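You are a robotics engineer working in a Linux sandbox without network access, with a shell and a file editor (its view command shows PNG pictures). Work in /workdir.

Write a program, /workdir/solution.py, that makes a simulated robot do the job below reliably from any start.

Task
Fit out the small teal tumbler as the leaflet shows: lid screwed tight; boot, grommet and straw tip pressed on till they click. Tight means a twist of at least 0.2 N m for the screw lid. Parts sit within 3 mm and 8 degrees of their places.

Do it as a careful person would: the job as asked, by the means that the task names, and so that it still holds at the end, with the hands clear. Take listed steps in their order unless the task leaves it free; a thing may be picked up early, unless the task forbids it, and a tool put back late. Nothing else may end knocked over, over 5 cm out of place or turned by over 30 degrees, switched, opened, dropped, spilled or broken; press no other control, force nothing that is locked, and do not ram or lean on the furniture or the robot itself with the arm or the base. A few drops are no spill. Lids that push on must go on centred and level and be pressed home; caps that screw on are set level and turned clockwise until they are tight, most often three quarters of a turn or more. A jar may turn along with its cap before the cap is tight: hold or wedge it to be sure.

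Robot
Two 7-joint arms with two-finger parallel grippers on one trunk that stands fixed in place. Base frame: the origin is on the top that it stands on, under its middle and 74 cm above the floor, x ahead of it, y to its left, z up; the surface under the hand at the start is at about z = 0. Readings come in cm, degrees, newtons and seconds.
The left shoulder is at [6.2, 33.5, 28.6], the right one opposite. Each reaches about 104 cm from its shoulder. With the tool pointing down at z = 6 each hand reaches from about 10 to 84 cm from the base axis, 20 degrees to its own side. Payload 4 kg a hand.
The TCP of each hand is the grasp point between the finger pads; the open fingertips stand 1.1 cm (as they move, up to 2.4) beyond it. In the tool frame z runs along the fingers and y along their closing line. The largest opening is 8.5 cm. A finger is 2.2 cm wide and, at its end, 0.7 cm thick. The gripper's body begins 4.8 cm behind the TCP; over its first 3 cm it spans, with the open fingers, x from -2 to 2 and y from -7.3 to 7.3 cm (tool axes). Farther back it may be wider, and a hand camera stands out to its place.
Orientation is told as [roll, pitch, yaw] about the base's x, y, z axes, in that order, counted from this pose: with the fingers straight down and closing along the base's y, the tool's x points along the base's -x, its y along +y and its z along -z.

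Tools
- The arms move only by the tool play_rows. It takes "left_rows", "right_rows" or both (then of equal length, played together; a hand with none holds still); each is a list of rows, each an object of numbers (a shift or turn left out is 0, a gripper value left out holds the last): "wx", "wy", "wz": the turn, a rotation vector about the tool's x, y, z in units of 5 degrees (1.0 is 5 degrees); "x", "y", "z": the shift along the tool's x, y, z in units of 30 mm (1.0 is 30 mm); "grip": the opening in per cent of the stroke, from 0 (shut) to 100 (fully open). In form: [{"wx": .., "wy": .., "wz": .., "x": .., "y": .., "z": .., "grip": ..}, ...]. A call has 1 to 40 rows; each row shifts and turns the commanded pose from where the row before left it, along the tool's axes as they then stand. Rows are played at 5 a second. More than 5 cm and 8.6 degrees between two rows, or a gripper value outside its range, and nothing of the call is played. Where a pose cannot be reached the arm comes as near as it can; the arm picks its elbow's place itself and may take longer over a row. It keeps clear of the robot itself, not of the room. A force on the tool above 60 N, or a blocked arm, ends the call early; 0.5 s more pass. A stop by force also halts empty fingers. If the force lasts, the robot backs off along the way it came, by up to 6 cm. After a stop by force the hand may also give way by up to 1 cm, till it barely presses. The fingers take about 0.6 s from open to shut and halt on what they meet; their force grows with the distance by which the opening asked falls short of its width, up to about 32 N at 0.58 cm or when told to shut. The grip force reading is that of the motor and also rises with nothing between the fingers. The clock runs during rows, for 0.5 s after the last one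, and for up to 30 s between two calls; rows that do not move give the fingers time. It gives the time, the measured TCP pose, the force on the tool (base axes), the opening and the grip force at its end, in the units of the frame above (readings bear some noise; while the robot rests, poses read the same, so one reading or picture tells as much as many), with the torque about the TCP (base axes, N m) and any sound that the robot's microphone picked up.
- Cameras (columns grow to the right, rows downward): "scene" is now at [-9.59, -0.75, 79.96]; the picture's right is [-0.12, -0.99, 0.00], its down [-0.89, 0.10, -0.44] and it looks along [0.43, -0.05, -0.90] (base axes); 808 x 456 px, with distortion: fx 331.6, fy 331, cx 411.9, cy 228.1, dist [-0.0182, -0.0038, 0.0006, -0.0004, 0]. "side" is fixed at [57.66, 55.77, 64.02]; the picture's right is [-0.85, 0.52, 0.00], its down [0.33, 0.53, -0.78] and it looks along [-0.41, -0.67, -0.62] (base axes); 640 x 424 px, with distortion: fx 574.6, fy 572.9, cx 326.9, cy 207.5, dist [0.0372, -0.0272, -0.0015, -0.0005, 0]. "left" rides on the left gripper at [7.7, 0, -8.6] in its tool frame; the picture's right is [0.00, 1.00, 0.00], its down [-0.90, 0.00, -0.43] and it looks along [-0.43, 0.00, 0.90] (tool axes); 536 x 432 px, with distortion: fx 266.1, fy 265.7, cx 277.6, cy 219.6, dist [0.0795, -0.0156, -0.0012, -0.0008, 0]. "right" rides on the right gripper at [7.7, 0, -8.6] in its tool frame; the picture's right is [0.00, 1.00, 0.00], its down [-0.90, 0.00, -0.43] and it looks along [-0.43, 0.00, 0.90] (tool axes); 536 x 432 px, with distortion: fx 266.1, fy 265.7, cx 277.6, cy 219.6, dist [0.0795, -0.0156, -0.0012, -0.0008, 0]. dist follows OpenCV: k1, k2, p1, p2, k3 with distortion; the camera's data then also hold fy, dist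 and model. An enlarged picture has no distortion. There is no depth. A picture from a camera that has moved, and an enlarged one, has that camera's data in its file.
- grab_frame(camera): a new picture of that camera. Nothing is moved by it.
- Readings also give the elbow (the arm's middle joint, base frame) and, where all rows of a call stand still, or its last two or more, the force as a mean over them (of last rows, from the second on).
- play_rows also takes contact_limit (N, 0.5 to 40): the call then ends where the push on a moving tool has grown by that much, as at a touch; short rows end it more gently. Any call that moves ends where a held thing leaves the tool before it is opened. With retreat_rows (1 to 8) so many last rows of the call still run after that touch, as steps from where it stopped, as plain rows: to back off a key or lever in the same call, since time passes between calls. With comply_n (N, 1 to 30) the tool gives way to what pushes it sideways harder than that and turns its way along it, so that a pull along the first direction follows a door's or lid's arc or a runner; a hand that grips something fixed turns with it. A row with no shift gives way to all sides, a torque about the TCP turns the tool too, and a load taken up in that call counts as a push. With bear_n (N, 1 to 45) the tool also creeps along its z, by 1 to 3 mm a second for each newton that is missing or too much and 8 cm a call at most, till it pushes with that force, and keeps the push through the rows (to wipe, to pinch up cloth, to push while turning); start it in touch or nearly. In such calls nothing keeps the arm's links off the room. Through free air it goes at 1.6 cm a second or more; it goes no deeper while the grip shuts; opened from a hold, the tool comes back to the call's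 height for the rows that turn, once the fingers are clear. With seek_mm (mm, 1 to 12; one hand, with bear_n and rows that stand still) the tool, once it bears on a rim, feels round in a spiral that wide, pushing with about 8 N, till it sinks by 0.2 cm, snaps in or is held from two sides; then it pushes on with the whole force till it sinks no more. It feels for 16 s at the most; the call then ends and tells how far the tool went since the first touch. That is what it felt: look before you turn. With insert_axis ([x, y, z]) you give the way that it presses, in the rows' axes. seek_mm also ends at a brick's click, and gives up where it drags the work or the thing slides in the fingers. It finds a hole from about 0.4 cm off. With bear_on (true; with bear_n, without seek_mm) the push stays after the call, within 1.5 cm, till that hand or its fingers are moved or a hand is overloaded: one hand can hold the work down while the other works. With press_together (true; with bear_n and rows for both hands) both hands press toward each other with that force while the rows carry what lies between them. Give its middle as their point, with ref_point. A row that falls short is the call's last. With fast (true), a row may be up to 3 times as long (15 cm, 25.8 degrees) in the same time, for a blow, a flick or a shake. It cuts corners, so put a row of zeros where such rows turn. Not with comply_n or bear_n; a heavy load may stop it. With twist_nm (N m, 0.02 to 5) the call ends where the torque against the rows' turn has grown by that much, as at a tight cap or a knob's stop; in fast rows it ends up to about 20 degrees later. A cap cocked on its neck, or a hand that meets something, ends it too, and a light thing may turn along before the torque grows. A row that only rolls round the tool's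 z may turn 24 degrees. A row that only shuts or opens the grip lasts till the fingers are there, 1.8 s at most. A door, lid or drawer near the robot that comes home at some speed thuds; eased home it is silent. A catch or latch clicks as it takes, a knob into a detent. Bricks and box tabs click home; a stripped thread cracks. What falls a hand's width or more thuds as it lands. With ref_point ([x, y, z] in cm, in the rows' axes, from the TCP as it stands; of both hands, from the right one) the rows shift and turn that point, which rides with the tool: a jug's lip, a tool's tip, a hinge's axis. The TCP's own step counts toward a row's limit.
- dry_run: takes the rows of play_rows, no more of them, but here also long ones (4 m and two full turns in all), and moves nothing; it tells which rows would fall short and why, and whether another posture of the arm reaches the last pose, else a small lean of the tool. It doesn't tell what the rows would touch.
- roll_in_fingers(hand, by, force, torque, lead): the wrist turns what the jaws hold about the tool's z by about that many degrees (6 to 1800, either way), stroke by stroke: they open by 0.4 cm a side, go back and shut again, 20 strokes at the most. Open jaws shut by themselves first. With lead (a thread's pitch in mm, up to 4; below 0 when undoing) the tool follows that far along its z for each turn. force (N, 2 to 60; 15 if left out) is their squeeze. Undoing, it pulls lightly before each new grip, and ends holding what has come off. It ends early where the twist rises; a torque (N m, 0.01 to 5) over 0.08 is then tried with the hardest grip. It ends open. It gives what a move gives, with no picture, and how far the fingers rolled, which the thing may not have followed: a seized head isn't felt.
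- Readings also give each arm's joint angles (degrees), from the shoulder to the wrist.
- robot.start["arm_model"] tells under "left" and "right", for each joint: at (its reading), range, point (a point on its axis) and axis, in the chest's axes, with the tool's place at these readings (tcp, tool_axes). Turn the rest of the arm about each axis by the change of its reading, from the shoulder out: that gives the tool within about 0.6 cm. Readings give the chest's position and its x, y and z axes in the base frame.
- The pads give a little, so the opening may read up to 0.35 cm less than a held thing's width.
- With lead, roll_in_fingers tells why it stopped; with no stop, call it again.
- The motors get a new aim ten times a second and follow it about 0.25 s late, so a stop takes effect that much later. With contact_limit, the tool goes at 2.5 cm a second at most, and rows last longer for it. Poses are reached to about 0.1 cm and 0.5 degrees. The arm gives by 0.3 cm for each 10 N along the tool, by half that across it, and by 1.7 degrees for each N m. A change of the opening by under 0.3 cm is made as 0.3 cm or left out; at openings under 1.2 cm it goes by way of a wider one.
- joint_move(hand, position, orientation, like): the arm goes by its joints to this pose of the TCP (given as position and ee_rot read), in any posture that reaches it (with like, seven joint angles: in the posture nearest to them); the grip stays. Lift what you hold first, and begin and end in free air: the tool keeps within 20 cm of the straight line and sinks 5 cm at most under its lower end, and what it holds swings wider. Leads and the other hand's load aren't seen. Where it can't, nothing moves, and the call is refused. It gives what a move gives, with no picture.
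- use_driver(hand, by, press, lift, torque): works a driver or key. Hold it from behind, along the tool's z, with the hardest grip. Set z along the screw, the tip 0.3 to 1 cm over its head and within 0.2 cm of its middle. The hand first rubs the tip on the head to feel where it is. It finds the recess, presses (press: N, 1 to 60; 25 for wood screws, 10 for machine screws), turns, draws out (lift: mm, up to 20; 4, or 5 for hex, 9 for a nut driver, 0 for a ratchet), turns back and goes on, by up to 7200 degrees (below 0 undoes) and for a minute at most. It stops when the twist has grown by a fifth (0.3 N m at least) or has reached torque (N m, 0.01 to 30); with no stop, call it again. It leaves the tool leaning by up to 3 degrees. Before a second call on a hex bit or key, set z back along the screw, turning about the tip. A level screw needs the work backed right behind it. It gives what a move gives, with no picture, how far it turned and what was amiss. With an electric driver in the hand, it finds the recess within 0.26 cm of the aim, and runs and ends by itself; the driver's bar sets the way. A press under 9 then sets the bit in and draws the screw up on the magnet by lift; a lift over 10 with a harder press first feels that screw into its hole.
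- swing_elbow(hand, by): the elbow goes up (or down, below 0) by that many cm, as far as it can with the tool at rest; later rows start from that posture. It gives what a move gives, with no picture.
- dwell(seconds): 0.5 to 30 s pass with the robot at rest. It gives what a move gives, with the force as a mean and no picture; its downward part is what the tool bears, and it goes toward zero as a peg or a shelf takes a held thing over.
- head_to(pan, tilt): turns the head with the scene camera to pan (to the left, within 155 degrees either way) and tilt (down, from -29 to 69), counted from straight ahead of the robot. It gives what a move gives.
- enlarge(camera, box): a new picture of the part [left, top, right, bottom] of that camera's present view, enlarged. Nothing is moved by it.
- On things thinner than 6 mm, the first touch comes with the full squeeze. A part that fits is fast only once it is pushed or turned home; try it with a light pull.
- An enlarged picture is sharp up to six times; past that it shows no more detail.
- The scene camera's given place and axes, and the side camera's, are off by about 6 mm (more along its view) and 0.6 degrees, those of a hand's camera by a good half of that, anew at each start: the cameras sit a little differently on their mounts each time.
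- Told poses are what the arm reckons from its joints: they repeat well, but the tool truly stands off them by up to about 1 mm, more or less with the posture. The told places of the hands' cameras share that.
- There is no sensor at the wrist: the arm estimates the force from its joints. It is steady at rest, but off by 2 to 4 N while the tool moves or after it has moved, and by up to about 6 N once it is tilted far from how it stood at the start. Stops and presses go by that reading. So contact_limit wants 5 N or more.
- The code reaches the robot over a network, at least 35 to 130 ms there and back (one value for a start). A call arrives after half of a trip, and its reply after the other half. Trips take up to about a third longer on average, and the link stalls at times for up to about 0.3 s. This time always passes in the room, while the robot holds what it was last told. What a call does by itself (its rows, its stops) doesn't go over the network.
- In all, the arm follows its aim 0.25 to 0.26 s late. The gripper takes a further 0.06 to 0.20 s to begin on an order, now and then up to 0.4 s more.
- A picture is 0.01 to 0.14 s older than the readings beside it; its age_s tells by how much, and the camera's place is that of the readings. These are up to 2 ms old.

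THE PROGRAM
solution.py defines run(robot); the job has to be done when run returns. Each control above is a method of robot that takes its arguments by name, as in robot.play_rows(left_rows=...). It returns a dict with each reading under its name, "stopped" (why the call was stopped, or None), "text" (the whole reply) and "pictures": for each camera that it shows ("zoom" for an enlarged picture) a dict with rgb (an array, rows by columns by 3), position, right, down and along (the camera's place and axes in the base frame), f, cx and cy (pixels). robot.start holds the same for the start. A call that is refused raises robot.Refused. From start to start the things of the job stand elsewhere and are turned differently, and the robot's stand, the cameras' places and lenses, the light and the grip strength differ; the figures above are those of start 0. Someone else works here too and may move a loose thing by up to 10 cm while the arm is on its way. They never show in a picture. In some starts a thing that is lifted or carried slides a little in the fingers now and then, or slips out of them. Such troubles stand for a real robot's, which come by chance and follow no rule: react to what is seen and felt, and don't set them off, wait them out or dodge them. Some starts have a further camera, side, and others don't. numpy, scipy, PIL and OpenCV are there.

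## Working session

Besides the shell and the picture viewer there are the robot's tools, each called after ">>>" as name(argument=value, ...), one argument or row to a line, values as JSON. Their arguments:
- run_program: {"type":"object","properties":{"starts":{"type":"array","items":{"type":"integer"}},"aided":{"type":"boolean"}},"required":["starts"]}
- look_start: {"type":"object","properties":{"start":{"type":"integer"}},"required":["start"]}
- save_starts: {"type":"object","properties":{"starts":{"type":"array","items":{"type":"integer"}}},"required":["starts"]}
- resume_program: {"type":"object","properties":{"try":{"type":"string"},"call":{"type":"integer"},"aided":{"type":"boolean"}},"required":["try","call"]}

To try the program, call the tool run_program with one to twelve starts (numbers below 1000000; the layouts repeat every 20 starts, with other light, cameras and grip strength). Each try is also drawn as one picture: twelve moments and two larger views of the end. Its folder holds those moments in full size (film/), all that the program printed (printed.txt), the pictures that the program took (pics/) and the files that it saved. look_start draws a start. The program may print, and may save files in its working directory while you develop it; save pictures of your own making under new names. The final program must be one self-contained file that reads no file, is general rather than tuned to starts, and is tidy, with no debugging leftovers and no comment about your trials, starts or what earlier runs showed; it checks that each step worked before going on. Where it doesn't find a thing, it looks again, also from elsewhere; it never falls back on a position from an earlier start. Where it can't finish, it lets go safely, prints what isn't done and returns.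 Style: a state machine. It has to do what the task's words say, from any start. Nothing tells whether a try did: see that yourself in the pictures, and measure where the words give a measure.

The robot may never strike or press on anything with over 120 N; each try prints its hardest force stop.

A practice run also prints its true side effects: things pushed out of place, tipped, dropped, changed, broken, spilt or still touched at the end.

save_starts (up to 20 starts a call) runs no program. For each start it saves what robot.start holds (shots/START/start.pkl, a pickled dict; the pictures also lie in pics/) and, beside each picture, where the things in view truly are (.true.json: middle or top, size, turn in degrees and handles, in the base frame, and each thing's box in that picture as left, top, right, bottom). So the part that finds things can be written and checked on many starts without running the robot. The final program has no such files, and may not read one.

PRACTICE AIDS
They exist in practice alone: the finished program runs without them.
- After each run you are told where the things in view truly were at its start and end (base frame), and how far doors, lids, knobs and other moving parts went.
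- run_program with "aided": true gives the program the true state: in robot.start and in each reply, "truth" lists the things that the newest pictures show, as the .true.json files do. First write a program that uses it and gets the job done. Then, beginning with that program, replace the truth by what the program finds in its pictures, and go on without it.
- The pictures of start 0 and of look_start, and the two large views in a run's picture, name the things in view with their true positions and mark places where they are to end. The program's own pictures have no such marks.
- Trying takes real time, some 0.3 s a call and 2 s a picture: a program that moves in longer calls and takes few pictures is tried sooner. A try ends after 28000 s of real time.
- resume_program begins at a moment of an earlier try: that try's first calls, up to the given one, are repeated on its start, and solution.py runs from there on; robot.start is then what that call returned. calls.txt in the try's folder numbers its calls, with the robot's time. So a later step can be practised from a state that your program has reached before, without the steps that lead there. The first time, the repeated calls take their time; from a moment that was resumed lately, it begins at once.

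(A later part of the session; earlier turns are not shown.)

```bash
cd /workdir; cat src/50_arm.py src/60_plans.py
```

```text
# --------------------------------------------------------------------------- moving

class Link:
    """The robot, with its newest readings."""

    def __init__(self, robot):
        self.robot = robot
        self.readings = dict(robot.start)
        self.clicks = 0

    def call(self, control, **arguments):
        try:
            reply = getattr(self.robot, control)(**arguments)
        except self.robot.Refused as refusal:
            raise Trouble(f'{control} was refused: {refusal}') from None
        self.readings.update(reply)
        self.clicks += any('heard' in line and ('snap' in line or 'click' in line)
                           for line in reply['text'].splitlines())
        return reply


class Camera:
    """One of the robot's cameras, with its colour cast and the error of its mount."""

    def __init__(self, link, name):
        self.link, self.name = link, name
        picture = link.call('grab_frame', camera=name)['pictures'][name]
        self.focal, self.middle = picture['f'], np.array([picture['cx'], picture['cy']])
        self.size = np.array(np.shape(picture['rgb'])[1::-1]) - 1
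        self.cast = colour_cast(picture['rgb'])
        self.first_place = told_camera(picture)
        self.error = np.eye(4)

    def look(self, place, points, zoom, screens=()):
        """A view that holds the points, enlarged by zoom at most, from the camera's present place."""
        local = carry(inv(place), np.asarray(points, float))
        pixels = np.clip(self.middle + self.focal * local[:, :2] / np.maximum(local[:, 2:], 1.), 0, self.size)
        low, high = pixels.min(0), pixels.max(0)
        span = self.size * np.clip(np.max((high - low) / self.size), 1 / zoom, 1)
        corner = np.clip((low + high - span) / 2, 0, self.size - span)
        box = [int(value) for value in (*corner, *corner + span)]
        picture = self.link.call('enlarge', camera=self.name, box=box)['pictures']['zoom']
        return View(picture, told_camera(picture) @ self.error, self.cast, screens)


def around(points, margin):
    """The points with a margin on every side."""
    return (np.reshape(points, (-1, 1, 3)) + margin * np.r_[np.eye(3), -np.eye(3)]).reshape(-1, 3)


class Arm:
    """One arm: its readings, what it carries, and the moves it can make."""

    def __init__(self, link, side, room):
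        self.link, self.side, self.room = link, side, room
        self.other = None
        self.aim = self.pose            # the commanded pose
        self.part = None                # what the fingers hold ...
        self.hold = None                # ... its pose in the tool frame ...
        self.grasp = None               # ... and how it was taken
        self.camera = self.mount = None
        self.chance = np.random.default_rng(1)
        self.whim = 0.                  # how much chance has a say in the choice of a posture

    def reading(self, name):
        return np.array(self.link.readings[f'{self.side}_{name}'])

    @property
    def pose(self):
        pose = shift(*self.reading('position'))
        pose[:3, :3] = Rotation.from_euler('xyz', self.reading('ee_rot'), degrees=True).as_matrix()
        return pose @ HANG

    @property
    def joints(self):
        return wrap(self.reading('joint angles'))

    @property
    def opening(self):
        return float(self.reading('opening'))

    # ---- looking

    def calibrate(self):
        """Finds how the hand camera truly sits, from the finger pads at three openings."""
        self.camera = Camera(self.link, self.side)
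        self.mount = inv(self.pose) @ self.camera.first_place
        pads = {}
        for opening in (1.5, 5., STROKE):
            edges = pad_edges(self.grip(opening)).moved(self.pose)
            corners = around(carry(edges.pose, edges.starts), 0.9)
            pads[self.camera.look(self.pose @ self.mount, corners, 3.)] = [edges]
        camera = next(iter(pads)).camera
        fit = Fit(pads, np.eye(4), list(pads), camera, (.3, .3, .35, .3, .3, .3)).search().polish().polish()
        if fit.score > 0.6:
            self.camera.error = inv(camera) @ inv(fit.pose) @ camera

    def fingers(self):
        return moved(finger_blocks(self.opening), self.pose)

    def look(self, points, zoom=3.):
        return self.camera.look(self.pose @ self.mount, points, zoom, self.fingers() + self.other.fingers())

    def load(self):
        """The held part's bodies as they are now."""
        squash = np.diag([1., min(1., self.opening / self.grasp.width) if self.part.soft else 1., 1., 1.])
        return moved(self.part.bodies, self.pose @ squash @ self.hold)

    def holds(self):
        """Do the fingers feel the part between them?"""
        least = self.grasp.width * (0.5 if self.part.soft else 0.7) - 0.1
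        return least < self.opening < self.grasp.width + 0.55

    def see_hold(self, view, play=(.15, .08, .01)):
        """Measures how the part sits in the fingers: nearly as before, unless it is seen to have slid."""
        axes = self.pose @ shift(z=fingertip(self.opening) - 0.6)
        steady, slid = (Fit(self.load(), np.eye(4), [view], axes, slack).search().polish()
                        for slack in ((*play, 1., 1., 2.), (.6, .15, .7, 5., 12., 8.)))
        fit = slid if slid.score > steady.score + 0.08 else steady
        if fit.score < 0.4:
            raise Trouble(f'the {self.part.name} is not seen in the fingers')
        self.hold = inv(self.pose) @ fit.pose @ self.pose @ self.hold

    def load_points(self):
        return around(carry(self.pose @ self.hold, self.part.hull), 0.8)

    # ---- planning

    def tool_balls(self, opening=None):
        """The hand with its load, or the empty hand at the given opening."""
        if opening is not None:
            return hand_balls(opening)
        balls = hand_balls(self.opening)
        if self.part:
            balls = np.concatenate([balls, place_balls(self.hold, self.part.balls)])
        return balls

    def body_balls(self):
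        return np.concatenate([place_balls(self.pose, self.tool_balls()),
                               link_balls(self.side, self.joints)])

    def link_gap(self, joints, solids):
        return gap_to_solids(link_balls(self.side, joints), solids + self.room.trunk(self.side))

    def postures(self, poses, solids):
        """For each run of tool poses (n x m x 4 x 4): the best joints at its first pose, and
        the cost of going through it with that swing of the elbow."""
        joints = inverse(self.side, poses[:, :, None], SWINGS)
        cost = strain(joints).max(1) + ((SWINGS - 20) / 60) ** 2
        cost[np.abs(np.diff(joints, axis=1)).max((1, 3), initial=0) > 100] = np.inf
        cost += np.maximum(0, 4 - self.link_gap(joints, solids).min(1)) ** 4 / 16
        cost += self.whim * self.chance.random(cost.shape[:1] + (1,))
        best = np.argmin(cost, 1)
        rows = np.arange(len(poses))
        return joints[rows, 0, best], cost[rows, best]

    def gaps(self, joints, solids):
        """How far the arm and its load keep from everything, in each posture."""
        tool = place_balls(forward(self.side, joints)[2], self.tool_balls())
        whole = np.concatenate([tool, link_balls(self.side, joints)], -2)
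        return np.min([gap_to_solids(tool, solids + self.room.trunk()),
                       self.link_gap(joints, solids),
                       gap_to_balls(whole, self.other.body_balls()) - 1.], 0)

    def waypoints(self, start, goal):
        """Postures that may lie on the way: off both ends, between them, at rest, and some by chance."""
        def raised(joints, by, back=0.):
            choice = inverse(self.side, shift(z=by) @ forward(self.side, joints)[2] @ shift(z=-back), SWINGS)
            return choice[np.argmin(np.abs(choice - joints).sum(1) + strain(choice))]

        ends = [raised(joints, *way) for joints in (start, goal)
                for way in ((3, 0), (7, 0), (12, 0), (18, 0), (25, 0), (0, 3), (0, 7), (6, 6))]
        middles = [raised(start + (goal - start) * t, by) for t in (0.3, 0.5, 0.7) for by in (5, 12, 20)]
        chances = [middles[4] + self.chance.normal(0, spread, 7) for spread in range(10, 70)]
        postures = np.array(ends + middles + [self.rest_joints()] + chances)
        return postures[np.isfinite(strain(postures))]

    def route(self, goal):
        """Postures that lead to the goal by the shortest way with room to spare."""
        solids = self.room.solids()
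        nodes = np.concatenate([[self.joints, goal], self.waypoints(self.joints, goal)])
        gaps = self.gaps(nodes, solids)
        tips = forward(self.side, nodes)[2][:, :3, 3]
        lengths = 10 + norm(tips[:, None] - tips, axis=-1) + np.abs(nodes[:, None] - nodes).max(-1) / 4

        @functools.cache
        def spare(a, b):
            """The largest margin, growing from the gaps at both ends, that a straight way keeps."""
            way = np.linspace(nodes[a], nodes[b], int(np.abs(nodes[b] - nodes[a]).max() / 2.5) + 2)
            from_ends = norm(forward(self.side, way)[2][:, None, :3, 3] - tips[:2], axis=-1)
            gap = self.gaps(way, solids)
            return np.maximum(gap, 20 * np.max((gap[:, None] - gaps[:2] + 0.3) / (from_ends + 1e-3), 1)).min()

        for margin in (3., 2., 1.) if gaps[1] > -1 else ():
            usable = gaps >= np.minimum(margin, gaps[:2].min() - 0.3)
            graph = lengths * usable * usable[:, None]
            for _ in range(120):
                previous = dijkstra(graph, indices=1, return_predecessors=True)[1]
                if previous[0] < 0:
                    break
                stops = [0]
                while stops[-1] != 1:
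                    stops.append(previous[stops[-1]])
                blocked = [leg for leg in zip(stops, stops[1:]) if spare(*sorted(leg)) < margin]
                if not blocked:
                    return list(nodes[stops[1:]])
                for a, b in blocked:
                    graph[a, b] = graph[b, a] = 0
        raise Trouble(f'the {self.side} arm finds no free way')

    def rest_joints(self):
        tool = shift(34, 45 * SIDES[self.side], 47) @ turn('z', 180) @ HANG
        return inverse(self.side, tool, np.array(10.))

    # ---- acting

    def travel(self, joints, pose=None):
        """Goes by the joints to a posture in free air; pose is the tool's exact pose there."""
        stops = [self.joints] + self.route(joints)
        way = [a + (b - a) * t for a, b in zip(stops, stops[1:])
               for t in np.linspace(0, 1, int(np.abs(b - a).max() / 45) + 2)[1:]]
        for index, posture in enumerate(way):
            last = index == len(way) - 1 and pose is not None
            self.aim = pose if last else forward(self.side, posture)[2]
            with warnings.catch_warnings():
                warnings.simplefilter('ignore')
                angles = Rotation.from_matrix((self.aim @ HANG)[:3, :3]).as_euler('xyz', degrees=True)
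            reply = self.link.call('joint_move', hand=self.side, position=self.aim[:3, 3].tolist(),
                                   orientation=angles.tolist(), like=posture.tolist())
            if reply['stopped']:
                self.aim = self.pose
                raise Trouble(f'the {self.side} arm was stopped: {reply["stopped"]}')

    def rest(self):
        if norm(self.pose[:3, 3] - forward(self.side, self.rest_joints())[2][:3, 3]) > 3:
            self.travel(self.rest_joints())

    def play(self, rows, **options):
        return self.link.call('play_rows', **{f'{self.side}_rows': rows}, **options)

    def glide(self, goal, step=2.5, angle=7., **options):
        """Moves the tool in a straight line. Returns the last reply."""
        change = inv(self.aim) @ goal
        twist = Rotation.from_matrix(change[:3, :3]).as_rotvec()
        count = int(max(norm(change[:3, 3]) / step,
                        np.degrees(norm(twist)) / angle)) + 1
        rows = []
        for k in range(count):
            along = Rotation.from_rotvec(-twist * k / count).apply(change[:3, 3]) / count / 3
            values = np.concatenate([along, np.degrees(twist) / count / 5])
            rows.append(dict(zip(('x', 'y', 'z', 'wx', 'wy', 'wz'), values.tolist())))
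        rows.append({'x': 0.})
        for first in range(0, len(rows), 40):
            reply = self.play(rows[first:first + 40], **options)
            if reply['stopped'] or 'out of reach' in reply['text']:
                self.aim = self.pose
                return reply
        self.aim = goal
        return reply

    def grip(self, opening):
        """Opens or shuts the fingers. Returns the opening that they come to."""
        self.play([{'grip': float(np.clip(opening / STROKE * 100, 0, 100))}])
        return self.opening

    def feel(self, goal, step, limit=6.):
        """Moves toward the goal till something holds the tool up twice over. Tells whether it did."""
        while True:
            before = self.pose[:3, 3]
            if not self.glide(goal, step=step, contact_limit=limit)['stopped']:
                return False
            if norm(self.pose[:3, 3] - before) < 0.12:
                return True

    def move(self, goal, **options):
        """Like glide, but the goal has to be reached."""
        reply = self.glide(goal, **options)
        if norm(self.pose[:3, 3] - goal[:3, 3]) > 0.6:
            raise Trouble(f'the {self.side} hand fell short: {reply["stopped"] or "out of reach"}')

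    def poise(self, goal, point):
        """Comes down on a goal so that a point of the tool is truly over its aim.

        Returns the shift by which the aims have to lie aside for that."""
        aside = np.zeros(2)
        for height in (0.5, 0.25, 0.):
            self.move(shift(*aside, height) @ goal)
            aside += 0.7 * (carry(goal, point[None]) - carry(self.pose, point[None]))[0, :2]
        return shift(*aside)

    def take(self, part, grasp, hold):
        """Shuts the fingers on a part."""
        self.part, self.grasp, self.hold = part, grasp, hold
        self.grip(0)
        if not self.holds():
            self.let_go()
            raise Trouble(f'the fingers missed the {part.name}')

    def let_go(self):
        if self.grasp.by_wall:          # a pad wedges in a ring unless it slides along the wall
            self.grip(self.opening + 0.5)
            self.glide(shift(z=-0.55) @ self.aim, step=0.2, contact_limit=12)
        self.part = None
        self.grip(self.grasp.opening)

    def back_off(self, distance):
        """Draws the hand back along its fingers."""
        self.glide(self.aim @ shift(z=-distance), step=1.5)

    def retreat(self):
        """Draws the hand, with what it holds, into free air."""
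        for _ in range(8):
            balls = place_balls(self.pose, self.tool_balls())
            if min(gap_to_solids(balls, self.room.solids()), gap_to_balls(balls, self.other.body_balls())) > 1.5:
                return
            way = UP if self.part else -self.pose[:3, 2]
            self.feel(shift(*2.5 * way) @ self.pose, 0.5, 12.)


# --------------------------------------------------------------------------- planning

SPINS = np.arange(0., 360., 15.)
HANDLE_HEADING = 235.       # toward the robot, where it keeps out of a steadying hand's way
HOVER = 4.5                 # the height from which a part is lined up
REGRIP_COST = 12.           # of putting a part down to take it anew
STROKE_ANGLE = 240.         # of one turn of the wrist on the lid


def tightness(gap, least, wanted):
    """A cost that grows as a gap shrinks from wanted to least, and forbids less."""
    return np.where(gap < least, np.inf, 3 * np.maximum(0, (wanted - gap) / (wanted - least)) ** 2)


def best_way(arm, runs, costs, solids, travel=1 / 300):
    """The cheapest of some runs of tool poses: its index, first joints and cost."""
    index = np.flatnonzero(np.isfinite(costs))
    if not len(index):
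        return None, None, np.inf
    joints, cost = arm.postures(runs[index], solids)
    cost = cost + costs[index] + travel * np.abs(joints - arm.joints).max(1)
    best = np.argmin(cost)
    return index[best], joints[best], cost[best]


def plan_look(room, arms, point, heights, part=None):
    """The arm, joints and tool pose for a look down on a point, with the part in plain view."""
    solids = room.solids()
    leans = np.concatenate([np.eye(4)[None], turn('z', SPINS[::3]) @ turn('y', 25)])
    tools = shift(*point) @ pairs(pairs(leans, shift(z=heights)), turn('z', SPINS[::2])) @ HANG
    costs = tightness(gap_to_solids(place_balls(tools, hand_balls(STROKE)), solids + room.trunk()), 1.5, 4.)
    costs += between(tools[:, :3, 2], -UP) / 15 + norm(tools[:, :3, 3] - point, axis=1) / 4
    if part:
        marks = carry(part.pose, part.hull[::len(part.hull) // 25])
        sights = (tools @ arms[0].mount)[:, None, :3, 3] - marks
        rays = marks + np.geomspace(0.04, 0.9, 12)[:, None, None, None] * sights
        hidden = np.any([solid.distance(rays) < 0 for solid in room.solids([part])], (0, 1))
        plain = in_sight(carry(inv(tools), marks).reshape(-1, 3), arms[0].mount[:3, 3], finger_blocks(STROKE))
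        costs += 12 * (hidden | ~plain.reshape(hidden.shape)).mean(1)
    ways = [(arm, *best_way(arm, tools[:, None], costs, solids)) for arm in arms]
    arm, index, joints, cost = min(ways, key=lambda way: way[3])
    if not np.isfinite(cost):
        raise Trouble('no hand can look there')
    return arm, joints, tools[index]


def headings(room, part):
    """The turns about the vertical at which the part may go on, and their costs."""
    if part.name == 'handle':
        return SPINS, (wrap(SPINS - HANDLE_HEADING) / 45) ** 2
    if part.name == 'daisy':
        return azimuth(room.named['handle'].pose[:3, 0]) + SPINS[::4], np.zeros(6)
    return SPINS, np.zeros(len(SPINS))


def socket(room, part):
    """The pose of the part's place, and the height above it at which the part enters."""
    if part.name == 'boot':
        return shift(*room.free_spot(4.5, [part])), 0.5
    place = shift(*room.named['boot'].pose[:3, 3]) @ shift(z=part.seat)
    return place, max(other.heights(other.pose).max() for other in room.fitted()) - place[2, 3]


def plan_place(room, arm, part, grasp, hold, place, entry):
    """How an arm that holds the part so can put it on: hovering pose, joints and cost."""
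    solids = room.solids(room.fitted() + [part])
    spins, costs = headings(room, part)
    seated = place @ turn('z', spins)
    runs = shift(z=[entry + HOVER, 0.]) @ (seated @ inv(hold))[:, None]
    gap = gap_to_solids(place_balls(runs, hand_balls(grasp.opening)), solids + room.trunk()).min(1)
    if part.name == 'handle':
        gap = np.minimum(gap, gap_to_solids(place_balls(seated, part.balls), solids))
    index, joints, cost = best_way(arm, runs, costs + tightness(gap, 0.3, 2.), solids)
    return (None, None, cost) if index is None else (runs[index, 0], joints, cost)


def ways_to_take(room, arms, part):
    """Every free way to take the part where it lies, cheapest first."""
    neighbours = room.stack() if room.placed else [part]
    beneath = [solid for other in neighbours if other is not part for solid in other.solids()]
    if part.name == 'handle' and part.in_holder():
        neighbours.append(room.post)
    solids = room.solids(neighbours)
    near = [solid for solid in solids + room.trunk() if solid.distance(part.middle()) < 40]
    surface = np.column_stack([part.hull, np.zeros(len(part.hull))])[::len(part.hull) // 150 + 1]
    ways = []
    for pose in (part.pose @ flip for flip in part.ways_up()):
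        for grasp in part.grasps:
            lean = between((pose @ grasp.tools)[:, :3, 2], -UP)
            index = np.flatnonzero(lean < 62)
            if not len(index):
                continue
            grips, wide = grasp.tools[index], hand_balls(grasp.opening)
            back = fingertip(grasp.opening) + 1.5 - carry(inv(grips), surface[:, :3])[..., 2].min(1)
            runs = (pose @ grips)[:, None] @ shift(z=-np.outer(back, [1, .5, .2, 0]))
            gap = np.minimum(gap_to_solids(place_balls(runs, wide), near).min(1),
                             gap_to_solids(place_balls(runs[:, -1], hand_balls(grasp.width)), near))
            costs = grasp.costs[index] + 6 * ~grasp.fits[index] + (lean[index] / 30) ** 2 + tightness(gap, 0.05, 1.)
            if beneath:
                costs += 8 * np.maximum(0, 0.1 - gap_to_solids(place_balls(runs[:, -1], wide), beneath))
            costs[gap_to_balls(place_balls(grips, wide), surface) < 0.1] = np.inf
            free = np.flatnonzero(np.isfinite(costs))
            for arm in arms if len(free) else ():
                joints, cost = arm.postures(runs[free][:, ::3], solids)
                cost = cost + costs[free] + np.abs(joints - arm.joints).max(1) / 300
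                ways += [SimpleNamespace(arm=arm, grasp=grasp, pose=pose, grip=grips[k], fits=grasp.fits[index[k]],
                                         start=runs[k, 0], joints=q, cost=c)
                         for k, q, c in zip(free, joints, cost) if c < 40]
    return sorted(ways, key=lambda way: way.cost)


def plan_pick(room, arms, part, doubts):
    """The best way to take the part so that it can go on, at once or by a change of hands.

    doubts lists the ways that have failed."""
    place, entry = socket(room, part)
    best, least = None, np.inf
    for way in ways_to_take(room, arms, part)[:120]:
        if way.cost >= least - 0.3:
            break
        hold = inv(way.grip)
        cost = way.cost + 3 * sum(norm(way.start - other.start) < 1.5 for other in doubts)
        if way.fits:
            cost += min(plan_place(room, way.arm, part, way.grasp, hold, place, entry)[2], REGRIP_COST + 6)
        elif best is None or best.fits or cost + 1 < best.cost:
            takes = ways_to_take_over(room, way.arm, part, way.grasp, hold)
            cost += min([take.cost for take in takes] + [REGRIP_COST])
        else:
            continue
        if cost < least:
            best, least = way, cost
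    return best


def ways_to_take_over(room, giver, part, held_by, hold):
    """The grasps by which the other hand can take the part from the giver and put it on."""
    place, entry = socket(room, part)
    hands = [place_balls(inv(hold), hand_balls(opening)) for opening in (held_by.width, held_by.opening)]
    ways = []
    for flip in part.ways_up():
        for grasp in (grasp for grasp in part.grasps if grasp.fits.any()):
            grips = grasp.tools[grasp.fits]
            runs = (flip @ grips)[:, None] @ shift(z=[-3., -1.5, 0.])
            shut = place_balls(flip @ grips, hand_balls(grasp.width))
            gap = np.min([gap_to_balls(place_balls(runs, hand_balls(grasp.opening)), hands[0]).min(1),
                          gap_to_balls(shut, hands[0]), gap_to_balls(shut, hands[1])], 0)
            costs = grasp.costs[grasp.fits] + tightness(gap, 0.05, 0.8)
            ways += [SimpleNamespace(grasp=grasp, flip=flip, grip=grip, cost=cost)
                     for grip, cost in zip(grips, costs) if np.isfinite(cost)]
    ways = sorted(ways, key=lambda way: way.cost)[:12]
    for way in ways:
        way.cost += plan_place(room, giver.other, part, way.grasp, inv(way.grip), place, entry)[2]
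    return sorted((way for way in ways if np.isfinite(way.cost)), key=lambda way: way.cost)


def plan_meeting(room, giver, standoff):
    """Where two hands can meet over the table, and how the second one takes the part."""
    taker, part, solids = giver.other, giver.part, room.solids()
    chance = np.random.default_rng(2)
    poses = shift(*chance.uniform((27, -12, 14), (40, 12, 32), (5000, 3)).T)
    poses[:, :3, :3] = Rotation.from_quat(chance.normal(size=(5000, 4))).as_matrix()
    poses = poses @ shift(*-part.centre)
    plans = []
    for way in ways_to_take_over(room, giver, part, giver.grasp, giver.hold)[:6]:
        runs = {giver: poses[:, None] @ inv(giver.hold) @ shift(z=[0., -6.]),
                taker: poses[:, None] @ way.flip @ way.grip @ shift(z=[-standoff, 0.])}
        likely = np.flatnonzero(np.all([(run[:, 0, 2, 2] < 0.2) & (run[:, 0, 1, 2] * SIDES[arm.side] < 0.1)
                                        for arm, run in runs.items()], 0))
        cost = way.cost + poses[likely, 2, 3] / 15 + between(runs[taker][likely, 0, :3, 2], -UP) / 60
        joints = {}
        for arm, run in runs.items():
            joints[arm], more = arm.postures(run[likely], solids)
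            cost = cost + more + np.abs(joints[arm] - arm.joints).max(1) / 300
        for k in np.argsort(cost)[:20]:
            hands = [place_balls(runs[arm][likely[k]], arm.tool_balls(None if arm is giver else STROKE)) for arm in runs]
            links = [link_balls(arm.side, joints[arm][k]) for arm in runs]
            gap = min(*(gap_to_solids(hand, solids + room.trunk()).min() for hand in hands),
                      gap_to_balls(*links) - 2, *(gap_to_balls(hands[i], links[1 - i]).min() - 2 for i in (0, 1)))
            plans.append(SimpleNamespace(way=way, cost=cost[k] + tightness(gap, 2., 5.),
                                         poses={arm: runs[arm][likely[k], 0] for arm in runs},
                                         joints={arm: joints[arm][k] for arm in runs}))
    plan = min(plans, key=lambda plan: plan.cost, default=None)
    return plan if plan and np.isfinite(plan.cost) else None


def plan_lay(room, arm):
    """How the held part can be put down at a free place, as upright as it will rest: joints and tool poses."""
    part, solids = arm.part, room.solids()
    tools = pairs(turn('z', SPINS), turn('y', np.arange(-60., 61., 6.))) @ HANG
    held = carry(tools @ arm.hold, part.hull[::len(part.hull) // 300 + 1])
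    hands = place_balls(tools, hand_balls(arm.grasp.opening))
    bottom = held[..., 2].min(1)
    lowest = np.minimum(bottom, np.min(hands[..., 2] - hands[..., 3], 1) - 0.15)
    tilt = between((tools @ arm.hold)[:, :3, 2], UP)
    unrest = np.min([np.abs(tilt - abs(rest)) for rest, _ in part.rests], 0)
    costs = 6 * (bottom - lowest) + unrest / 5 + tilt / 20 + between(tools[:, :3, 2], -UP) / 40
    spot = room.free_spot(min(part.radius, 6.) + 5, [], (30., 10. * SIDES[arm.side]))
    tools = shift(*(spot - np.column_stack([held[..., :2].mean(1), lowest])).T) @ tools
    runs = shift(z=[4., -0.2]) @ tools[:, None]
    gap = gap_to_solids(place_balls(shift(z=2.) @ tools, arm.tool_balls()), solids + room.trunk())
    index, joints, _ = best_way(arm, runs, costs + tightness(gap, 0.5, 2.), solids)
    if index is None:
        raise Trouble('there is no place to put it down')
    return joints, runs[index]


def lid_grips(room, sweep):
    """Runs of tool poses that come down on the lid and turn it clockwise, and their gaps."""
    lid = room.named['lid']
    grips = shift(*lid.pose[:3, 3]) @ turn('z', SPINS) @ shift(z=0.6 + fingertip(lid.grasps[0].width)) @ HANG
    runs = grips[:, None] @ np.concatenate([shift(z=[-3.5]), turn('z', np.linspace(0, sweep, int(sweep / 40) + 2))])
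    solids = room.solids(room.fitted() + [lid]) + room.trunk()
    return runs, gap_to_solids(place_balls(runs, hand_balls(lid.grasps[0].opening)), solids).min(1)


def plan_turn(room, arms, sweep):
    """The arm, joints and tool pose from which the lid can be turned that far."""
    runs, gap = lid_grips(room, sweep)
    solids = room.solids(room.fitted())
    ways = [(arm, *best_way(arm, runs, tightness(gap, 0.5, 2.), solids)) for arm in arms]
    arm, index, joints, cost = min(ways, key=lambda way: way[3])
    return (arm, joints, runs[index, 0]) if np.isfinite(cost) else None


def plan_tightening(room, arms, sweep):
    """One hand round the tumbler's body and the other on its lid, clear of each other."""
    lid, handle = room.named['lid'], room.named['handle']
    solids = room.solids(room.fitted() + [lid])
    clasps = pairs(pairs(shift(z=[5.5, 7., 8.5]), turn('z', np.arange(-110., 111., 10.))), turn('y', [55., 62., 70., 80.]))
    clasps = shift(*room.named['boot'].pose[:3, 3]) @ pairs(clasps, turn('z', [0., 180.])) @ HANG @ shift(z=-0.9)
    clasps = clasps[:, None] @ shift(z=[-7., -3.5, 0.])
    hands = place_balls(clasps, hand_balls(7.8))
    costs = tightness(gap_to_solids(hands, solids + room.trunk() + handle.solids()[1:]).min(1), 0.6, 2.5)
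    costs += tightness(gap_to_solids(hands[:, -1], [solid for part in (room.named['boot'], handle, lid)
                                                    for solid in part.solids()]), 0.3, 1.)
    free = np.flatnonzero(np.isfinite(costs))
    twists, gap = lid_grips(room, sweep)
    turning = place_balls(twists, hand_balls(lid.grasps[0].opening))
    plans = []
    for holder in arms if len(free) else ():
        joints, cost = holder.postures(clasps[free], solids)
        twist_joints, twist_cost = holder.other.postures(twists, solids)
        links = link_balls(holder.other.side, twist_joints)
        for k in np.argsort(cost + costs[free])[:25]:
            body = np.concatenate([hands[free[k], -1], link_balls(holder.side, joints[k])])
            between_arms = np.minimum(gap_to_balls(turning, body).min(1), gap_to_balls(links, body) - 2)
            total = cost[k] + costs[free[k]] + twist_cost + tightness(gap, 0.5, 2.) + tightness(between_arms, 0.8, 3.)
            j = np.argmin(total)
            plans.append(SimpleNamespace(holder=holder, clasp=clasps[free[k]], clasp_joints=joints[k],
                                         twist=twists[j], twist_joints=twist_joints[j], cost=total[j]))
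    plan = min(plans, key=lambda plan: plan.cost, default=None)
    return plan if plan and np.isfinite(plan.cost) else None
```

```bash
cd /workdir; cat src/40_vision.py; cat dev/harness.py dev/drop.py; cat w/ed.py w/lg.sh w/vw.py w/st.py
```

```text
# --------------------------------------------------------------------------- seeing

BINS = 12       # of the edges' directions
HUES = {'purple': (55., 0.06), 'teal': (148., 0.15), 'pink': (0., 0.12),        # hue, least saturation
        'yellow': (-80., 0.15), 'wood': (-58., 0.08)}


def tints(rgb):
    """The chroma (as complex numbers) and the brightness of a picture, on a log scale."""
    r, g, b = np.moveaxis(np.log(cv2.GaussianBlur(np.asarray(rgb, np.float32), (0, 0), 1.) + 12), -1, 0)
    return (r - g) / 1.414 + 1j * (2 * b - r - g) / 2.449, (r + g + b) / 3


def colour_cast(rgb):
    """The chroma of grey in a picture that shows mostly the table."""
    chroma, light = tints(rgb)
    chroma = chroma[light > np.percentile(light, 40)]
    return np.median(chroma.real) + 1j * np.median(chroma.imag)


def sector(normals):
    """The bins of edges with these normals."""
    return np.round(azimuth(normals) / 180 * BINS).astype(int) % BINS


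def told_camera(picture):
    camera = shift(*picture['position'])
    camera[:3, :3] = np.column_stack([picture[axis] for axis in ('right', 'down', 'along')])
    return camera


class View:
    """An enlarged picture with its camera's pose, its edges and its colours."""

    def __init__(self, picture, camera, cast=0., screens=()):
        self.rgb = np.asarray(picture['rgb'], np.float32)
        self.camera = camera
        self.focal, self.middle = picture['f'], np.array([picture['cx'], picture['cy']])
        self.size = np.array(self.rgb.shape[1::-1])
        self.screens = list(screens)        # bodies that stand in the way
        chroma, light = tints(self.rgb)
        self.chroma, self.light = chroma - cast, light - np.percentile(light, 80)
        self._find_edges()

    @property
    def eye(self):
        return self.camera[:3, 3]

    def _find_edges(self):
        smooth = cv2.GaussianBlur(np.log(self.rgb + 40), (0, 0), 1.2)
        gx, gy = (cv2.Sobel(smooth, -1, dx, 1 - dx) / 8 for dx in (1, 0))
        xx, yy, xy = (cv2.GaussianBlur((a * b).mean(2), (0, 0), 0.7)
                      for a, b in ((gx, gx), (gy, gy), (gx, gy)))
        strength = np.sqrt((xx + yy + np.hypot(xx - yy, 2 * xy)) / 2)
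        angle = np.arctan2(2 * xy, xx - yy) / 2
        v, u = np.indices(angle.shape, np.float32)
        before, after = (cv2.remap(strength, u + k * np.cos(angle), v + k * np.sin(angle),
                                   cv2.INTER_LINEAR, borderMode=cv2.BORDER_REPLICATE) for k in (-1, 1))
        crest = (strength >= before) & (strength > after)
        crest &= strength > max(3.2 * np.median(strength), 0.005)
        _, label, stats, _ = cv2.connectedComponentsWithStats(crest.astype(np.uint8))
        crest &= stats[label, cv2.CC_STAT_AREA] >= 10
        crest[:2, :2] = True
        offset = ((before - after) / np.minimum(before - 2 * strength + after, -1e-9) / 2)[crest].clip(-1, 1)
        across = np.column_stack([np.cos(angle[crest]), np.sin(angle[crest])])
        self.edge_pixels = np.column_stack([u[crest], v[crest]]) + offset[:, None] * across
        self.edge_tree = cKDTree(self._keys(self.edge_pixels, across))
        blank = np.ones((BINS,) + crest.shape, np.uint8)
        blank[:, crest] = np.abs(wrap(angle[crest] / np.pi * BINS - np.arange(BINS)[:, None], BINS)) > 1.1
        self.edge_distance = np.stack([cv2.distanceTransform(layer, cv2.DIST_L2, 3) for layer in blank])

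    @staticmethod
    def _keys(pixels, across):
        double = 2 * np.arctan2(across[:, 1], across[:, 0])
        return np.column_stack([pixels, 4 * np.cos(double), 4 * np.sin(double)])

    def project(self, points):
        local = (points - self.eye) @ self.camera[:3, :3]
        return self.middle + self.focal * local[..., :2] / np.maximum(local[..., 2:], 1e-3)

    def rays(self, pixels):
        slopes = (np.asarray(pixels, float) - self.middle) / self.focal
        return np.concatenate([slopes, np.ones_like(slopes[..., :1])], -1) @ self.camera[:3, :3].T

    def at_height(self, pixels, z):
        rays = self.rays(pixels)
        return self.eye + rays * (z - self.eye[2]) / rays[..., 2:]

    def scale(self, point):
        """Pixels for each cm at that point."""
        return self.focal / max((point - self.eye) @ self.camera[:3, 2], 1.)

    def inside(self, pixels):
        return np.all((pixels > 3) & (pixels < self.size - 4), -1)

    def likeness(self, colour):
        """How much each pixel looks like that colour, from 0 to 1."""
        if colour == 'dark':
            return np.clip(-self.light / 0.3, 0, 1)
        if colour == 'white':
            return np.clip(self.light / 0.3 + 2.4, 0, 1) * np.clip(3 - np.abs(self.chroma) / 0.06, 0, 1)
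        hue, least = HUES[colour]
        chroma = self.chroma * np.exp(-1j * np.radians(hue))
        return np.clip((chroma.real - 1.4 * np.abs(chroma.imag)) / least, 0, 1)

    def outline(self, bodies, spacing):
        """The edges that the bodies turn to the camera: points, pixels, the pixels' normals, weights."""
        rows = np.concatenate([body.outline(self.eye, spacing) for body in bodies])
        rows = rows[in_sight(rows[:, :3] + 0.02 * rows[:, 6:9], self.eye, bodies)]
        pixels = self.project(rows[:, :3])
        along = unit(self.project(rows[:, :3] + 0.01 * rows[:, 3:6]) - pixels)
        return rows[:, :3], pixels, along[:, ::-1] * [1, -1], rows[:, 9]

    def shows(self, points, screens):
        seen = self.inside(self.project(points))
        seen[seen] = in_sight(points[seen] + 0.05 * unit(self.eye - points[seen]), self.eye, self.screens + screens)
        return seen

    def flow(self, points, axes):
        """How the points' pixels move with a small shift and turn about the given axes."""
        lever = points - axes[:3, 3]
        moves = [np.broadcast_to(a, points.shape) for a in axes[:3, :3].T]
        moves += [np.cross(a, lever) for a in axes[:3, :3].T]
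        here = self.project(points)
        return np.stack([(self.project(points + 1e-3 * m) - here) / 1e-3 for m in moves], -1)

    def lookup(self, image, pixels, *layer):
        u, v = ((pixels[..., k] + 0.5).clip(0, self.size[k] - 1).astype(int) for k in (0, 1))
        return image[(*layer, v, u)]


class Fit:
    """Fits the pose of bodies (a list, or a list for each view) to the edges in some views.

    The pose may leave its first guess by shifts along, and turns about, the given axes;
    slack holds the likely size of each (three in cm, three in degrees)."""

    def __init__(self, bodies, guess, views, axes, slack, screens=()):
        self.bodies, self.guess, self.views, self.axes = bodies, guess, views, axes
        self.screens = list(screens)
        self.slack = np.maximum(np.r_[slack[:3], np.radians(slack[3:])], 1e-5)
        self.step = np.zeros(6)
        self.score = 0.         # the share of the visible outline that lies on edges
        self.shown = 0.         # the share of the outline that is visible
        self.support = 0        # how much of the pictures' edges it explains

    @property
    def pose(self):
        return self.axes @ nudge(self.step) @ inv(self.axes) @ self.guess

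    def bodies_in(self, view):
        return moved(self.bodies[view] if isinstance(self.bodies, dict) else self.bodies, self.pose)

    def _outlines(self, spacing):
        axes = self.axes @ shift(*self.step[:3])
        outlines, self.shown = [], 0.
        for view in self.views:
            outline = view.outline(self.bodies_in(view), spacing / view.scale(axes[:3, 3]))
            seen = view.shows(outline[0], self.screens)
            if seen.any():
                points, pixels, across, weight = (values[seen] for values in outline)
                rarity = (np.bincount(sector(across))[sector(across)] + 4.) ** -0.75    # short edges count, too
                outlines.append((view, pixels, across, weight * rarity / rarity.mean(), view.flow(points, axes)))
                self.shown = max(self.shown, seen.mean())
        return outlines

    def search(self, tries=3000):
        """Looks for the best pose anywhere within the slack, from coarse to fine."""
        chance = np.random.default_rng(0)
        outlines = self._outlines(7.)
        if not outlines:
            return self
        reach = np.sqrt(np.mean(np.concatenate([np.sum(o[4] ** 2, 1) for o in outlines]), 0))
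        blur = np.clip(np.max(reach * self.slack) / 9, 2.5, 9.)
        steps = chance.uniform(-2, 2, (tries, 6)) * self.slack - self.step
        steps[0] = 0
        while True:
            score = 0
            for view, pixels, across, weight, flow in outlines:
                some = np.argsort(chance.random(len(weight)) / weight)[:160]
                distance = view.lookup(view.edge_distance, pixels[some] + np.tensordot(steps, flow[some], (1, 2)),
                                       sector(across[some]))
                score = score + np.average(np.exp(-0.5 * (distance / blur) ** 2), 1, weight[some]) / len(outlines)
            score -= 0.004 * np.sum(((self.step + steps) / self.slack) ** 2, 1)
            best = steps[np.argsort(-score)[:40]]
            if blur < 1.3:
                self.step = self.step + best[0]
                return self
            spread = np.minimum(blur / np.maximum(reach, 1e-6), self.slack / 2)
            steps = np.concatenate([best, (best[:, None] + chance.normal(size=(40, 20, 6)) * spread).reshape(-1, 6)])
            blur *= 0.7

    def polish(self):
        """Draws the outline onto the nearest edges, and scores how much of it lies on one."""
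        for tolerance in (3., 2., 1.2):
            outlines = self._outlines(5.)
            if not outlines:
                return self
            change = np.zeros(6)
            for _ in range(4):
                normal, pull = np.diag(self.slack ** -2), -(self.step + change) / self.slack ** 2
                found = total = self.support = 0
                for view, pixels, across, weight, flow in outlines:
                    here = pixels + flow @ change
                    distance, index = view.edge_tree.query(view._keys(here, across))
                    miss = np.sum((view.edge_pixels[index] - here) * across, 1)
                    trust = weight * np.exp(-0.5 * (distance / (1.5 * tolerance)) ** 2 - 0.5 * (miss / tolerance) ** 2)
                    slope = np.einsum('ni,nij->nj', across, flow)
                    normal += slope.T @ (slope * trust[:, None]) / 4
                    pull += slope.T @ (miss * trust) / 4
                    met = (distance < 3) & (np.abs(miss) < 1.8)
                    found, total = found + weight @ met, total + weight.sum()
                    self.support += len(np.unique(view.edge_pixels[index[met]] // 5 @ [1, 1000]))
                change += np.linalg.solve(normal, pull)
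            self.step = self.step + change
        self.score = found / (total + 5)
        return self




# ======================================================================= dev harness
import time as _time, traceback as _tb, sys as _sys, pickle as _pk, zlib as _z
np.set_printoptions(precision=2, suppress=True, linewidth=220)
_LOG = open('log.txt', 'w'); _T = {}; _J = []; _N = [0]; _LAST = {}
_NAME = dict(boot='silicone boot', tumbler='small teal tumbler', handle='ring handle', seal='seal ring', lid='screw lid', grommet='straw grommet', straw='drinking straw', daisy='daisy topper', tip='straw tip')
def _log(*a): print(*a, file=_LOG, flush=True)
_print = print
def print(*a, **k):
    if k: return _print(*a, **k)
    _log('!!', *a); _print(f'[{_N[0]}]', *a)
def _tr():
    names = dict.fromkeys([_NAME[_J[0].part.name], 'small teal tumbler'])
    return ' '.join(f"T{_T[n]['centre']}/{_T[n]['tilt']}" for n in names if n in _T and _T[n]['n'] == _N[0])
_RESUME = None; _STOP = None
def _table(job): return [job, job.link, job.room, *job.arms, *job.room.fixtures, *job.room.parts]
def _snap(job, name):
    objs = _table(job); ids = {id(o): k for k, o in enumerate(objs)}
    ids.update({id(g): ('g', i, k) for i, p in enumerate(job.room.parts) for k, g in enumerate(p.grasps)})
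    class P(_pk.Pickler):
        def persistent_id(self, o):
            if isinstance(o, type) and globals().get(o.__name__) is o and o is not SimpleNamespace: return ('c', o.__name__)
            if isinstance(o, State): return ('s', o.name)
            return ids.get(id(o))
    def dyn(o):
        if isinstance(o, Thing): return {k: v for k, v in vars(o).items() if k in ('pose', 'fitted', 'home')}
        if o is job.link: return dict(clicks=o.clicks, readings={k: v for k, v in o.readings.items() if k != 'pictures'})
        return {k: v for k, v in vars(o).items() if not (o is job.room and k in ('parts', 'named', 'boards', 'post', 'leaflet', 'fixtures'))}
    with open(f'state_{_N[0]:04d}_{name}.pkl', 'wb') as f: P(f).dump((_N[0], [dyn(o) for o in objs]))
def _restore(job, blob):
    import io; objs = _table(job)
    class U(_pk.Unpickler):
        def persistent_load(self, k):
            if isinstance(k, int): return objs[k]
            return globals()[k[1]] if k[0] == 'c' else State[k[1]] if k[0] == 's' else job.room.parts[k[1]].grasps[min(k[2], len(job.room.parts[k[1]].grasps) - 1)]
    _N[0], ds = U(io.BytesIO(blob)).load()
    for o, d in zip(objs, ds): vars(o).update(d)
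_call = Link.call
def _c(self, control, **kw):
    try: r = _call(self, control, **kw)
    except Trouble: _log('   REFUSED', control, {k: np.round(v, 1).tolist() if k in ('position', 'orientation', 'like') else v for k, v in kw.items()}, [a.joints for a in _J[0].arms]); raise
    _N[0] += 1; _LAST['r'] = r
    for t in r.get('truth') or []:
        o = _T.get(t['name'])
        if o and t['name'] in _NAME.values() and norm(np.subtract(o['centre'], t['centre'])) > 1 and _J[0].part.name not in [k for k, v in _NAME.items() if v == t['name']]:
            _log('   MOVED', t['name'], o['centre'], t['centre'], t['tilt'])
        _T[t['name']] = dict(t, n=_N[0])
    h = kw.get('hand') or ('left' if 'left_rows' in kw else 'right' if 'right_rows' in kw else None)
    ex = [l for l in r['text'].split('\n') if l and not l.startswith(('time', 'left_', 'right_', 'chest', 'head pan', 'left joints', 'right joints', 'stopped'))]
    if h:
        o = {k: v for k, v in kw.items() if 'rows' not in k and k not in ('hand', 'position', 'orientation', 'like')}
        rows = kw.get(h + '_rows'); g = f"grip{rows[0]['grip']*.085:.1f}" if rows and 'grip' in rows[0] else f'n{len(rows)}' if rows else 'joint'
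        _log(f"  {_N[0]} {h[0]} {g} t={r['time']} p={r[h+'_position']} r={r[h+'_ee_rot']} F={r[h+'_force']} Mz={r[h+'_moment'][2]} w={r[h+'_opening']} {_tr()} {o or ''} {r['stopped'] or ''}", *ex)
    else: _log(f"  {_N[0]} {control} {kw.get('camera','')} {kw.get('box','')}")
    return r
Link.call = _c
def _err(part, pose):
    t = _T.get(_NAME[part.name])
    if not t or pose is None: return f'{part.name}: ' + ('none' if pose is None else f'{part.middle(pose)} tilt {between(pose[:3,2],UP):.0f}')
    return f"{part.name} at {part.middle(pose)} err {part.middle(pose)-t['centre']} tilt {between(pose[:3,2],UP):.1f}/{t['tilt']} age {_N[0]-t['n']}"
_pol = Fit.polish; _FITS = []
def _p(self):
    _pol(self); f = _sys._getframe(1); name = f.f_code.co_name
    if name == 'refit': f = f.f_back; name = f.f_code.co_name + ':' + _sys._getframe(1).f_locals['thing'].name
    if not name.startswith(('<list', '<genexpr>:x', 'find', 'see_handle', 'aim_bow')): _log(f'     fit {name} score {self.score:.2f} shown {self.shown:.2f} step {self.step[:3]} {np.degrees(self.step[3:])}'); _draw(self, name)
    return self
Fit.polish = _p
def _draw(fit, name):
    for v in fit.views:
        if not hasattr(v, 'im'): v.im = v.rgb.astype(np.uint8)[..., ::-1].copy(); v.k = 0
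        P, px, _, w = v.outline(fit.bodies_in(v), 5 / v.scale(fit.axes[:3, 3])); s = v.shows(P, fit.screens)
        for q in px[s]: cv2.circle(v.im, (int(round(q[0])), int(round(q[1]))), 1, ((0, 0, 255), (0, 255, 0), (255, 80, 0), (0, 220, 255))[v.k % 4], -1)
        v.k += 1; cv2.imwrite(f'fit_{v.n:04d}.jpg', v.im)
_look = Camera.look
def _l(self, *a, **k):
    v = _look(self, *a, **k); v.n = _N[0]
    _pk.dump(dict(camera=v.camera, cast=self.cast, f=v.focal, middle=v.middle, truth=dict(_T), fitted=[p.name for p in _J[0].room.fitted()], rgb=None, tools={a.side: (a.pose, a.opening, a.hold if a.part else None) for a in _J[0].arms},
                  poses={t.name + str(i) * (t.name == 'board'): t.pose for i, t in enumerate(_J[0].room.fixtures + _J[0].room.parts)}), open(f'view_{v.n:04d}.pkl', 'wb'))
    return v
Camera.look = _l
_lf = Room.look_for
def _f(self, part, views, *a, **k):
    f = _lf(self, part, views, *a, **k); _log('     look_for', f'{f.merit:.2f} ' + _err(part, f.pose) if f else part.name + ' nothing')
    if f: _draw(f, '')
    return f
Room.look_for = _f
def _wrap(name):
    f = getattr(Job, name)
    def g(self, *a):
        if _STOP and eval(_STOP): return State.END
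        t = _time.process_time(); _log(f'== {name} {self.part.name} [{_N[0]}]')
        if not a: _snap(self, name)
        try: return f(self, *a)
        finally:
            arm = self.arm; _log(f'   after {name} cpu {_time.process_time()-t:.1f}:', _err(self.part, arm.pose @ arm.hold if arm.part else self.part.pose))
    setattr(Job, name, g)
for _s in State:
    if _s is not State.END: _wrap(_s.name.lower())
_sp = Job.see_place
def _spl(self, *a):
    _sp(self, *a); arm = self.arm; top = self.room.fitted()[-1]
    _log('     held', _err(self.part, arm.pose @ arm.hold), '| top', _err(top, top.pose))
Job.see_place = _spl
_cm = Job.complain
def _cmp(self, t):
    if isinstance(t, ValueError): _log(_tb.format_exc())
    _cm(self, t)
Job.complain = _cmp
_lc = Room.look_on_cup
def _loc(self, part, view):
    p = _lc(self, part, view); _log('     look_on_cup', _err(part, p)); return p
Room.look_on_cup = _loc
def run(robot):
    job = Job(robot); _J.append(job)
    if _RESUME: _restore(job, _z.decompress(__import__('base64').b64decode(_RESUME)))
    try: job.run()
    except Exception: _log(_tb.format_exc()); _print(_tb.format_exc()[-600:])
    _print(f'cpu {_time.process_time():.0f}')

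# ---- dev only: forced drops
import random as _rd
_R = _rd.Random(); _DROP = {}; _DROPPED = []
_PARTS = ['boot', 'tumbler', 'handle', 'seal', 'lid', 'grommet', 'straw', 'daisy', 'tip']
for _n in _R.sample(_CHOICE, _COUNT): _DROP[_n] = _R.choice([1, 2, 2, 3, 3, 4, 5])
_call2 = Link.call
def _c2(self, control, **kw):
    r = _call2(self, control, **kw); job = _J[0]
    arm = next((a for a in job.arms if a.part and a.part.name in _DROP), None)
    rows = arm and kw.get(arm.side + '_rows')
    if arm and job.state.name in ('PICK', 'LINE_UP') and (kw.get('hand') == arm.side or rows and 'grip' not in rows[0]):
        name = arm.part.name; _DROP[name] -= 1
        if _DROP[name] <= 0:
            del _DROP[name]; print('FORCED DROP', name, arm.pose[:3, 3])
            _call2(self, 'play_rows', **{arm.side + '_rows': [{'grip': min(100., (arm.opening + 1.0) / STROKE * 100)}, {'x': 0.}, {'x': 0.}]})
            r = _call2(self, 'play_rows', **{arm.side + '_rows': [{'grip': 0.}]}); r['stopped'] = 'the held thing left the tool (forced)'
    return r
Link.call = _c2
def sub(f,a,b,c=1):
    f='/workdir/'+f if '/' in f else [x for x in __import__('glob').glob(f'/workdir/src/{f}*')][0]
    s=open(f).read(); assert s.count(a)>=1,('MISSING',f,a); assert c==0 or s.count(a)==1,('MANY',f,a); open(f,'w').write(s.replace(a,b))
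def cut(f,a,b,new):
    import glob; f=glob.glob(f'/workdir/src/{f}*')[0]; s=open(f).read(); i=s.index(a); j=s.index(b,i) if b else len(s); open(f,'w').write(s[:i]+new+s[j:])
#!/bin/bash
# lg.sh RUN [from] [to] [v]: compact log
d=$(ls -d /workdir/runs/$1* | head -1)
python3 - "$d/log.txt" "${2:-0}" "${3:-99999}" "${4:-}" <<'P'
import sys,re
f,a,b,v=sys.argv[1],int(sys.argv[2]),int(sys.argv[3]),sys.argv[4]; n=0
for l in open(f):
    l=l.rstrip(); m=re.match(r'  (\d+) ',l)
    if m: n=int(m[1])
    if not a<=n<=b: continue
    if m and 'v' not in v:
        if 'enlarge' in l: print(' ',n,'look',l.split()[2]); continue
        if not re.search(r'heard|reach|stop|force|touch|twist|block|grip0\.0|left the',l.split(' w=')[-1]+l[:22]): continue
    if m and ' joint ' in l and 'j' not in v and l.rstrip()[-1].isdigit(): continue
    if l.startswith('   after') and re.match(r'   after (next|recover|survey|prepare)',l): continue
    if l.startswith('== next') or 'fit review' in l and 'r' not in v or 'fit calibrate' in l or 'fit register' in l: continue
    l=re.sub(r"stopped in row (\d+).*",r"STOP\1",l).replace("{'contact_limit':","{c"); l=re.sub(r" age \d+| Mz=\S+","",l); l=re.sub(r'\[ +','[',l); l=re.sub(r' +\]',']',l); l=re.sub(r'(?<=\S) +',' ',l).replace(', ',',').replace("'",'')
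    print(l[:260])
P
import glob,pickle,sys,os,json,cv2,numpy as np
for _f in sorted(glob.glob('/workdir/src/[0-6]*.py')): exec(compile(open(_f).read(),_f,'exec'))
np.set_printoptions(precision=2,suppress=True,linewidth=200)
NAME=dict(boot='silicone boot',tumbler='small teal tumbler',handle='ring handle',seal='seal ring',lid='screw lid',grommet='straw grommet',straw='drinking straw',daisy='daisy topper',tip='straw tip')
def rundir(r): return sorted(glob.glob(f'/workdir/runs/{r}*'))[0]
def load(r,n):
    d=rundir(r); ids=sorted(int(x[-8:-4]) for x in glob.glob(d+'/view_*.pkl'))
    pics=sorted(glob.glob(d+'/pics/*_zoom.png'),key=lambda s:int(os.path.basename(s).split('_')[0]))
    D=pickle.load(open(f'{d}/view_{n:04d}.pkl','rb')); rgb=cv2.imread(pics[ids.index(n)-len(ids)])[...,::-1]
    scr=[b for p,o,h in D['tools'].values() for b in moved(finger_blocks(o),p)] if D['camera'][2,3]<70 else []
    v=View(dict(rgb=rgb,f=D['f'],cx=D['middle'][0],cy=D['middle'][1]),D['camera'],D['cast'],scr); v.im=rgb[...,::-1].copy(); v.k=0
    room=Room()
    for i,t in enumerate(room.fixtures+room.parts): t.pose=D['poses'][t.name+str(i)*(t.name=='board')]
    for p in room.parts: p.fitted=p.name in D.get('fitted',())
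    return v,room,D
def draw(v,bodies,screens=()):
    P,px,_,w=v.outline(bodies,5/v.scale(bodies[0].pose[:3,3])); s=v.shows(P,list(screens))
    for q in px[s]: cv2.circle(v.im,(int(round(q[0])),int(round(q[1]))),1,((0,0,255),(0,255,0),(255,80,0),(0,220,255))[v.k%4],-1)
    v.k+=1
def show(vs,cols=3,W=480):
    ims=[getattr(v,'im',v) for v in vs]; ims=[cv2.resize(i,(W,int(i.shape[0]*W/i.shape[1])),interpolation=cv2.INTER_AREA) for i in ims]
    H=max(i.shape[0] for i in ims); ims=[np.pad(i,((0,H-i.shape[0]),(0,0),(0,0))) for i in ims]
    while len(ims)%cols: ims.append(ims[0]*0)
    cv2.imwrite('/workdir/w/m.png',np.vstack([np.hstack(ims[k:k+cols]) for k in range(0,len(ims),cols)]))
def err(part,pose,D):
    t=D['truth'].get(NAME[part.name])
    return f"{part.name} err {part.middle(pose)-t['centre']} tilt {between(pose[:3,2],UP):.0f}/{t['tilt']}" if t else f'{part.name} {part.middle(pose)}'
import glob,pickle,io,time,sys,numpy as np
for _f in sorted(glob.glob('/workdir/src/[0-7]*.py')): exec(compile(open(_f).read(),_f,'exec'))
np.set_printoptions(legacy="1.25",precision=2,suppress=True,linewidth=200)
def state(r,n):
    f=sorted(glob.glob(f'/workdir/runs/{r}*/state_{n:04d}_*.pkl'),key=__import__('os').path.getmtime)[-1]
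    start={f'{s}_{k}':[0,0,0] for s in SIDES for k in('position','ee_rot')}
    job=Job(SimpleNamespace(start=start)); objs=[job, job.link, job.room, *job.arms, *job.room.fixtures, *job.room.parts]
    class U(pickle.Unpickler):
        def persistent_load(self,k):
            if isinstance(k,int): return objs[k]
            return globals()[k[1]] if k[0]=='c' else State[k[1]] if k[0]=='s' else job.room.parts[k[1]].grasps[min(k[2],len(job.room.parts[k[1]].grasps)-1)]
    for o,d in zip(objs,U(open(f,'rb')).load()[1]): vars(o).update(d)
    return job
def put(arm,q):
    T=forward(arm.side,q)[2]; R=arm.link.readings; s=arm.side
    R[s+'_joint angles']=q; R[s+'_position']=T[:3,3]; R[s+'_ee_rot']=Rotation.from_matrix((T@HANG)[:3,:3]).as_euler('xyz',degrees=True); arm.aim=T
```

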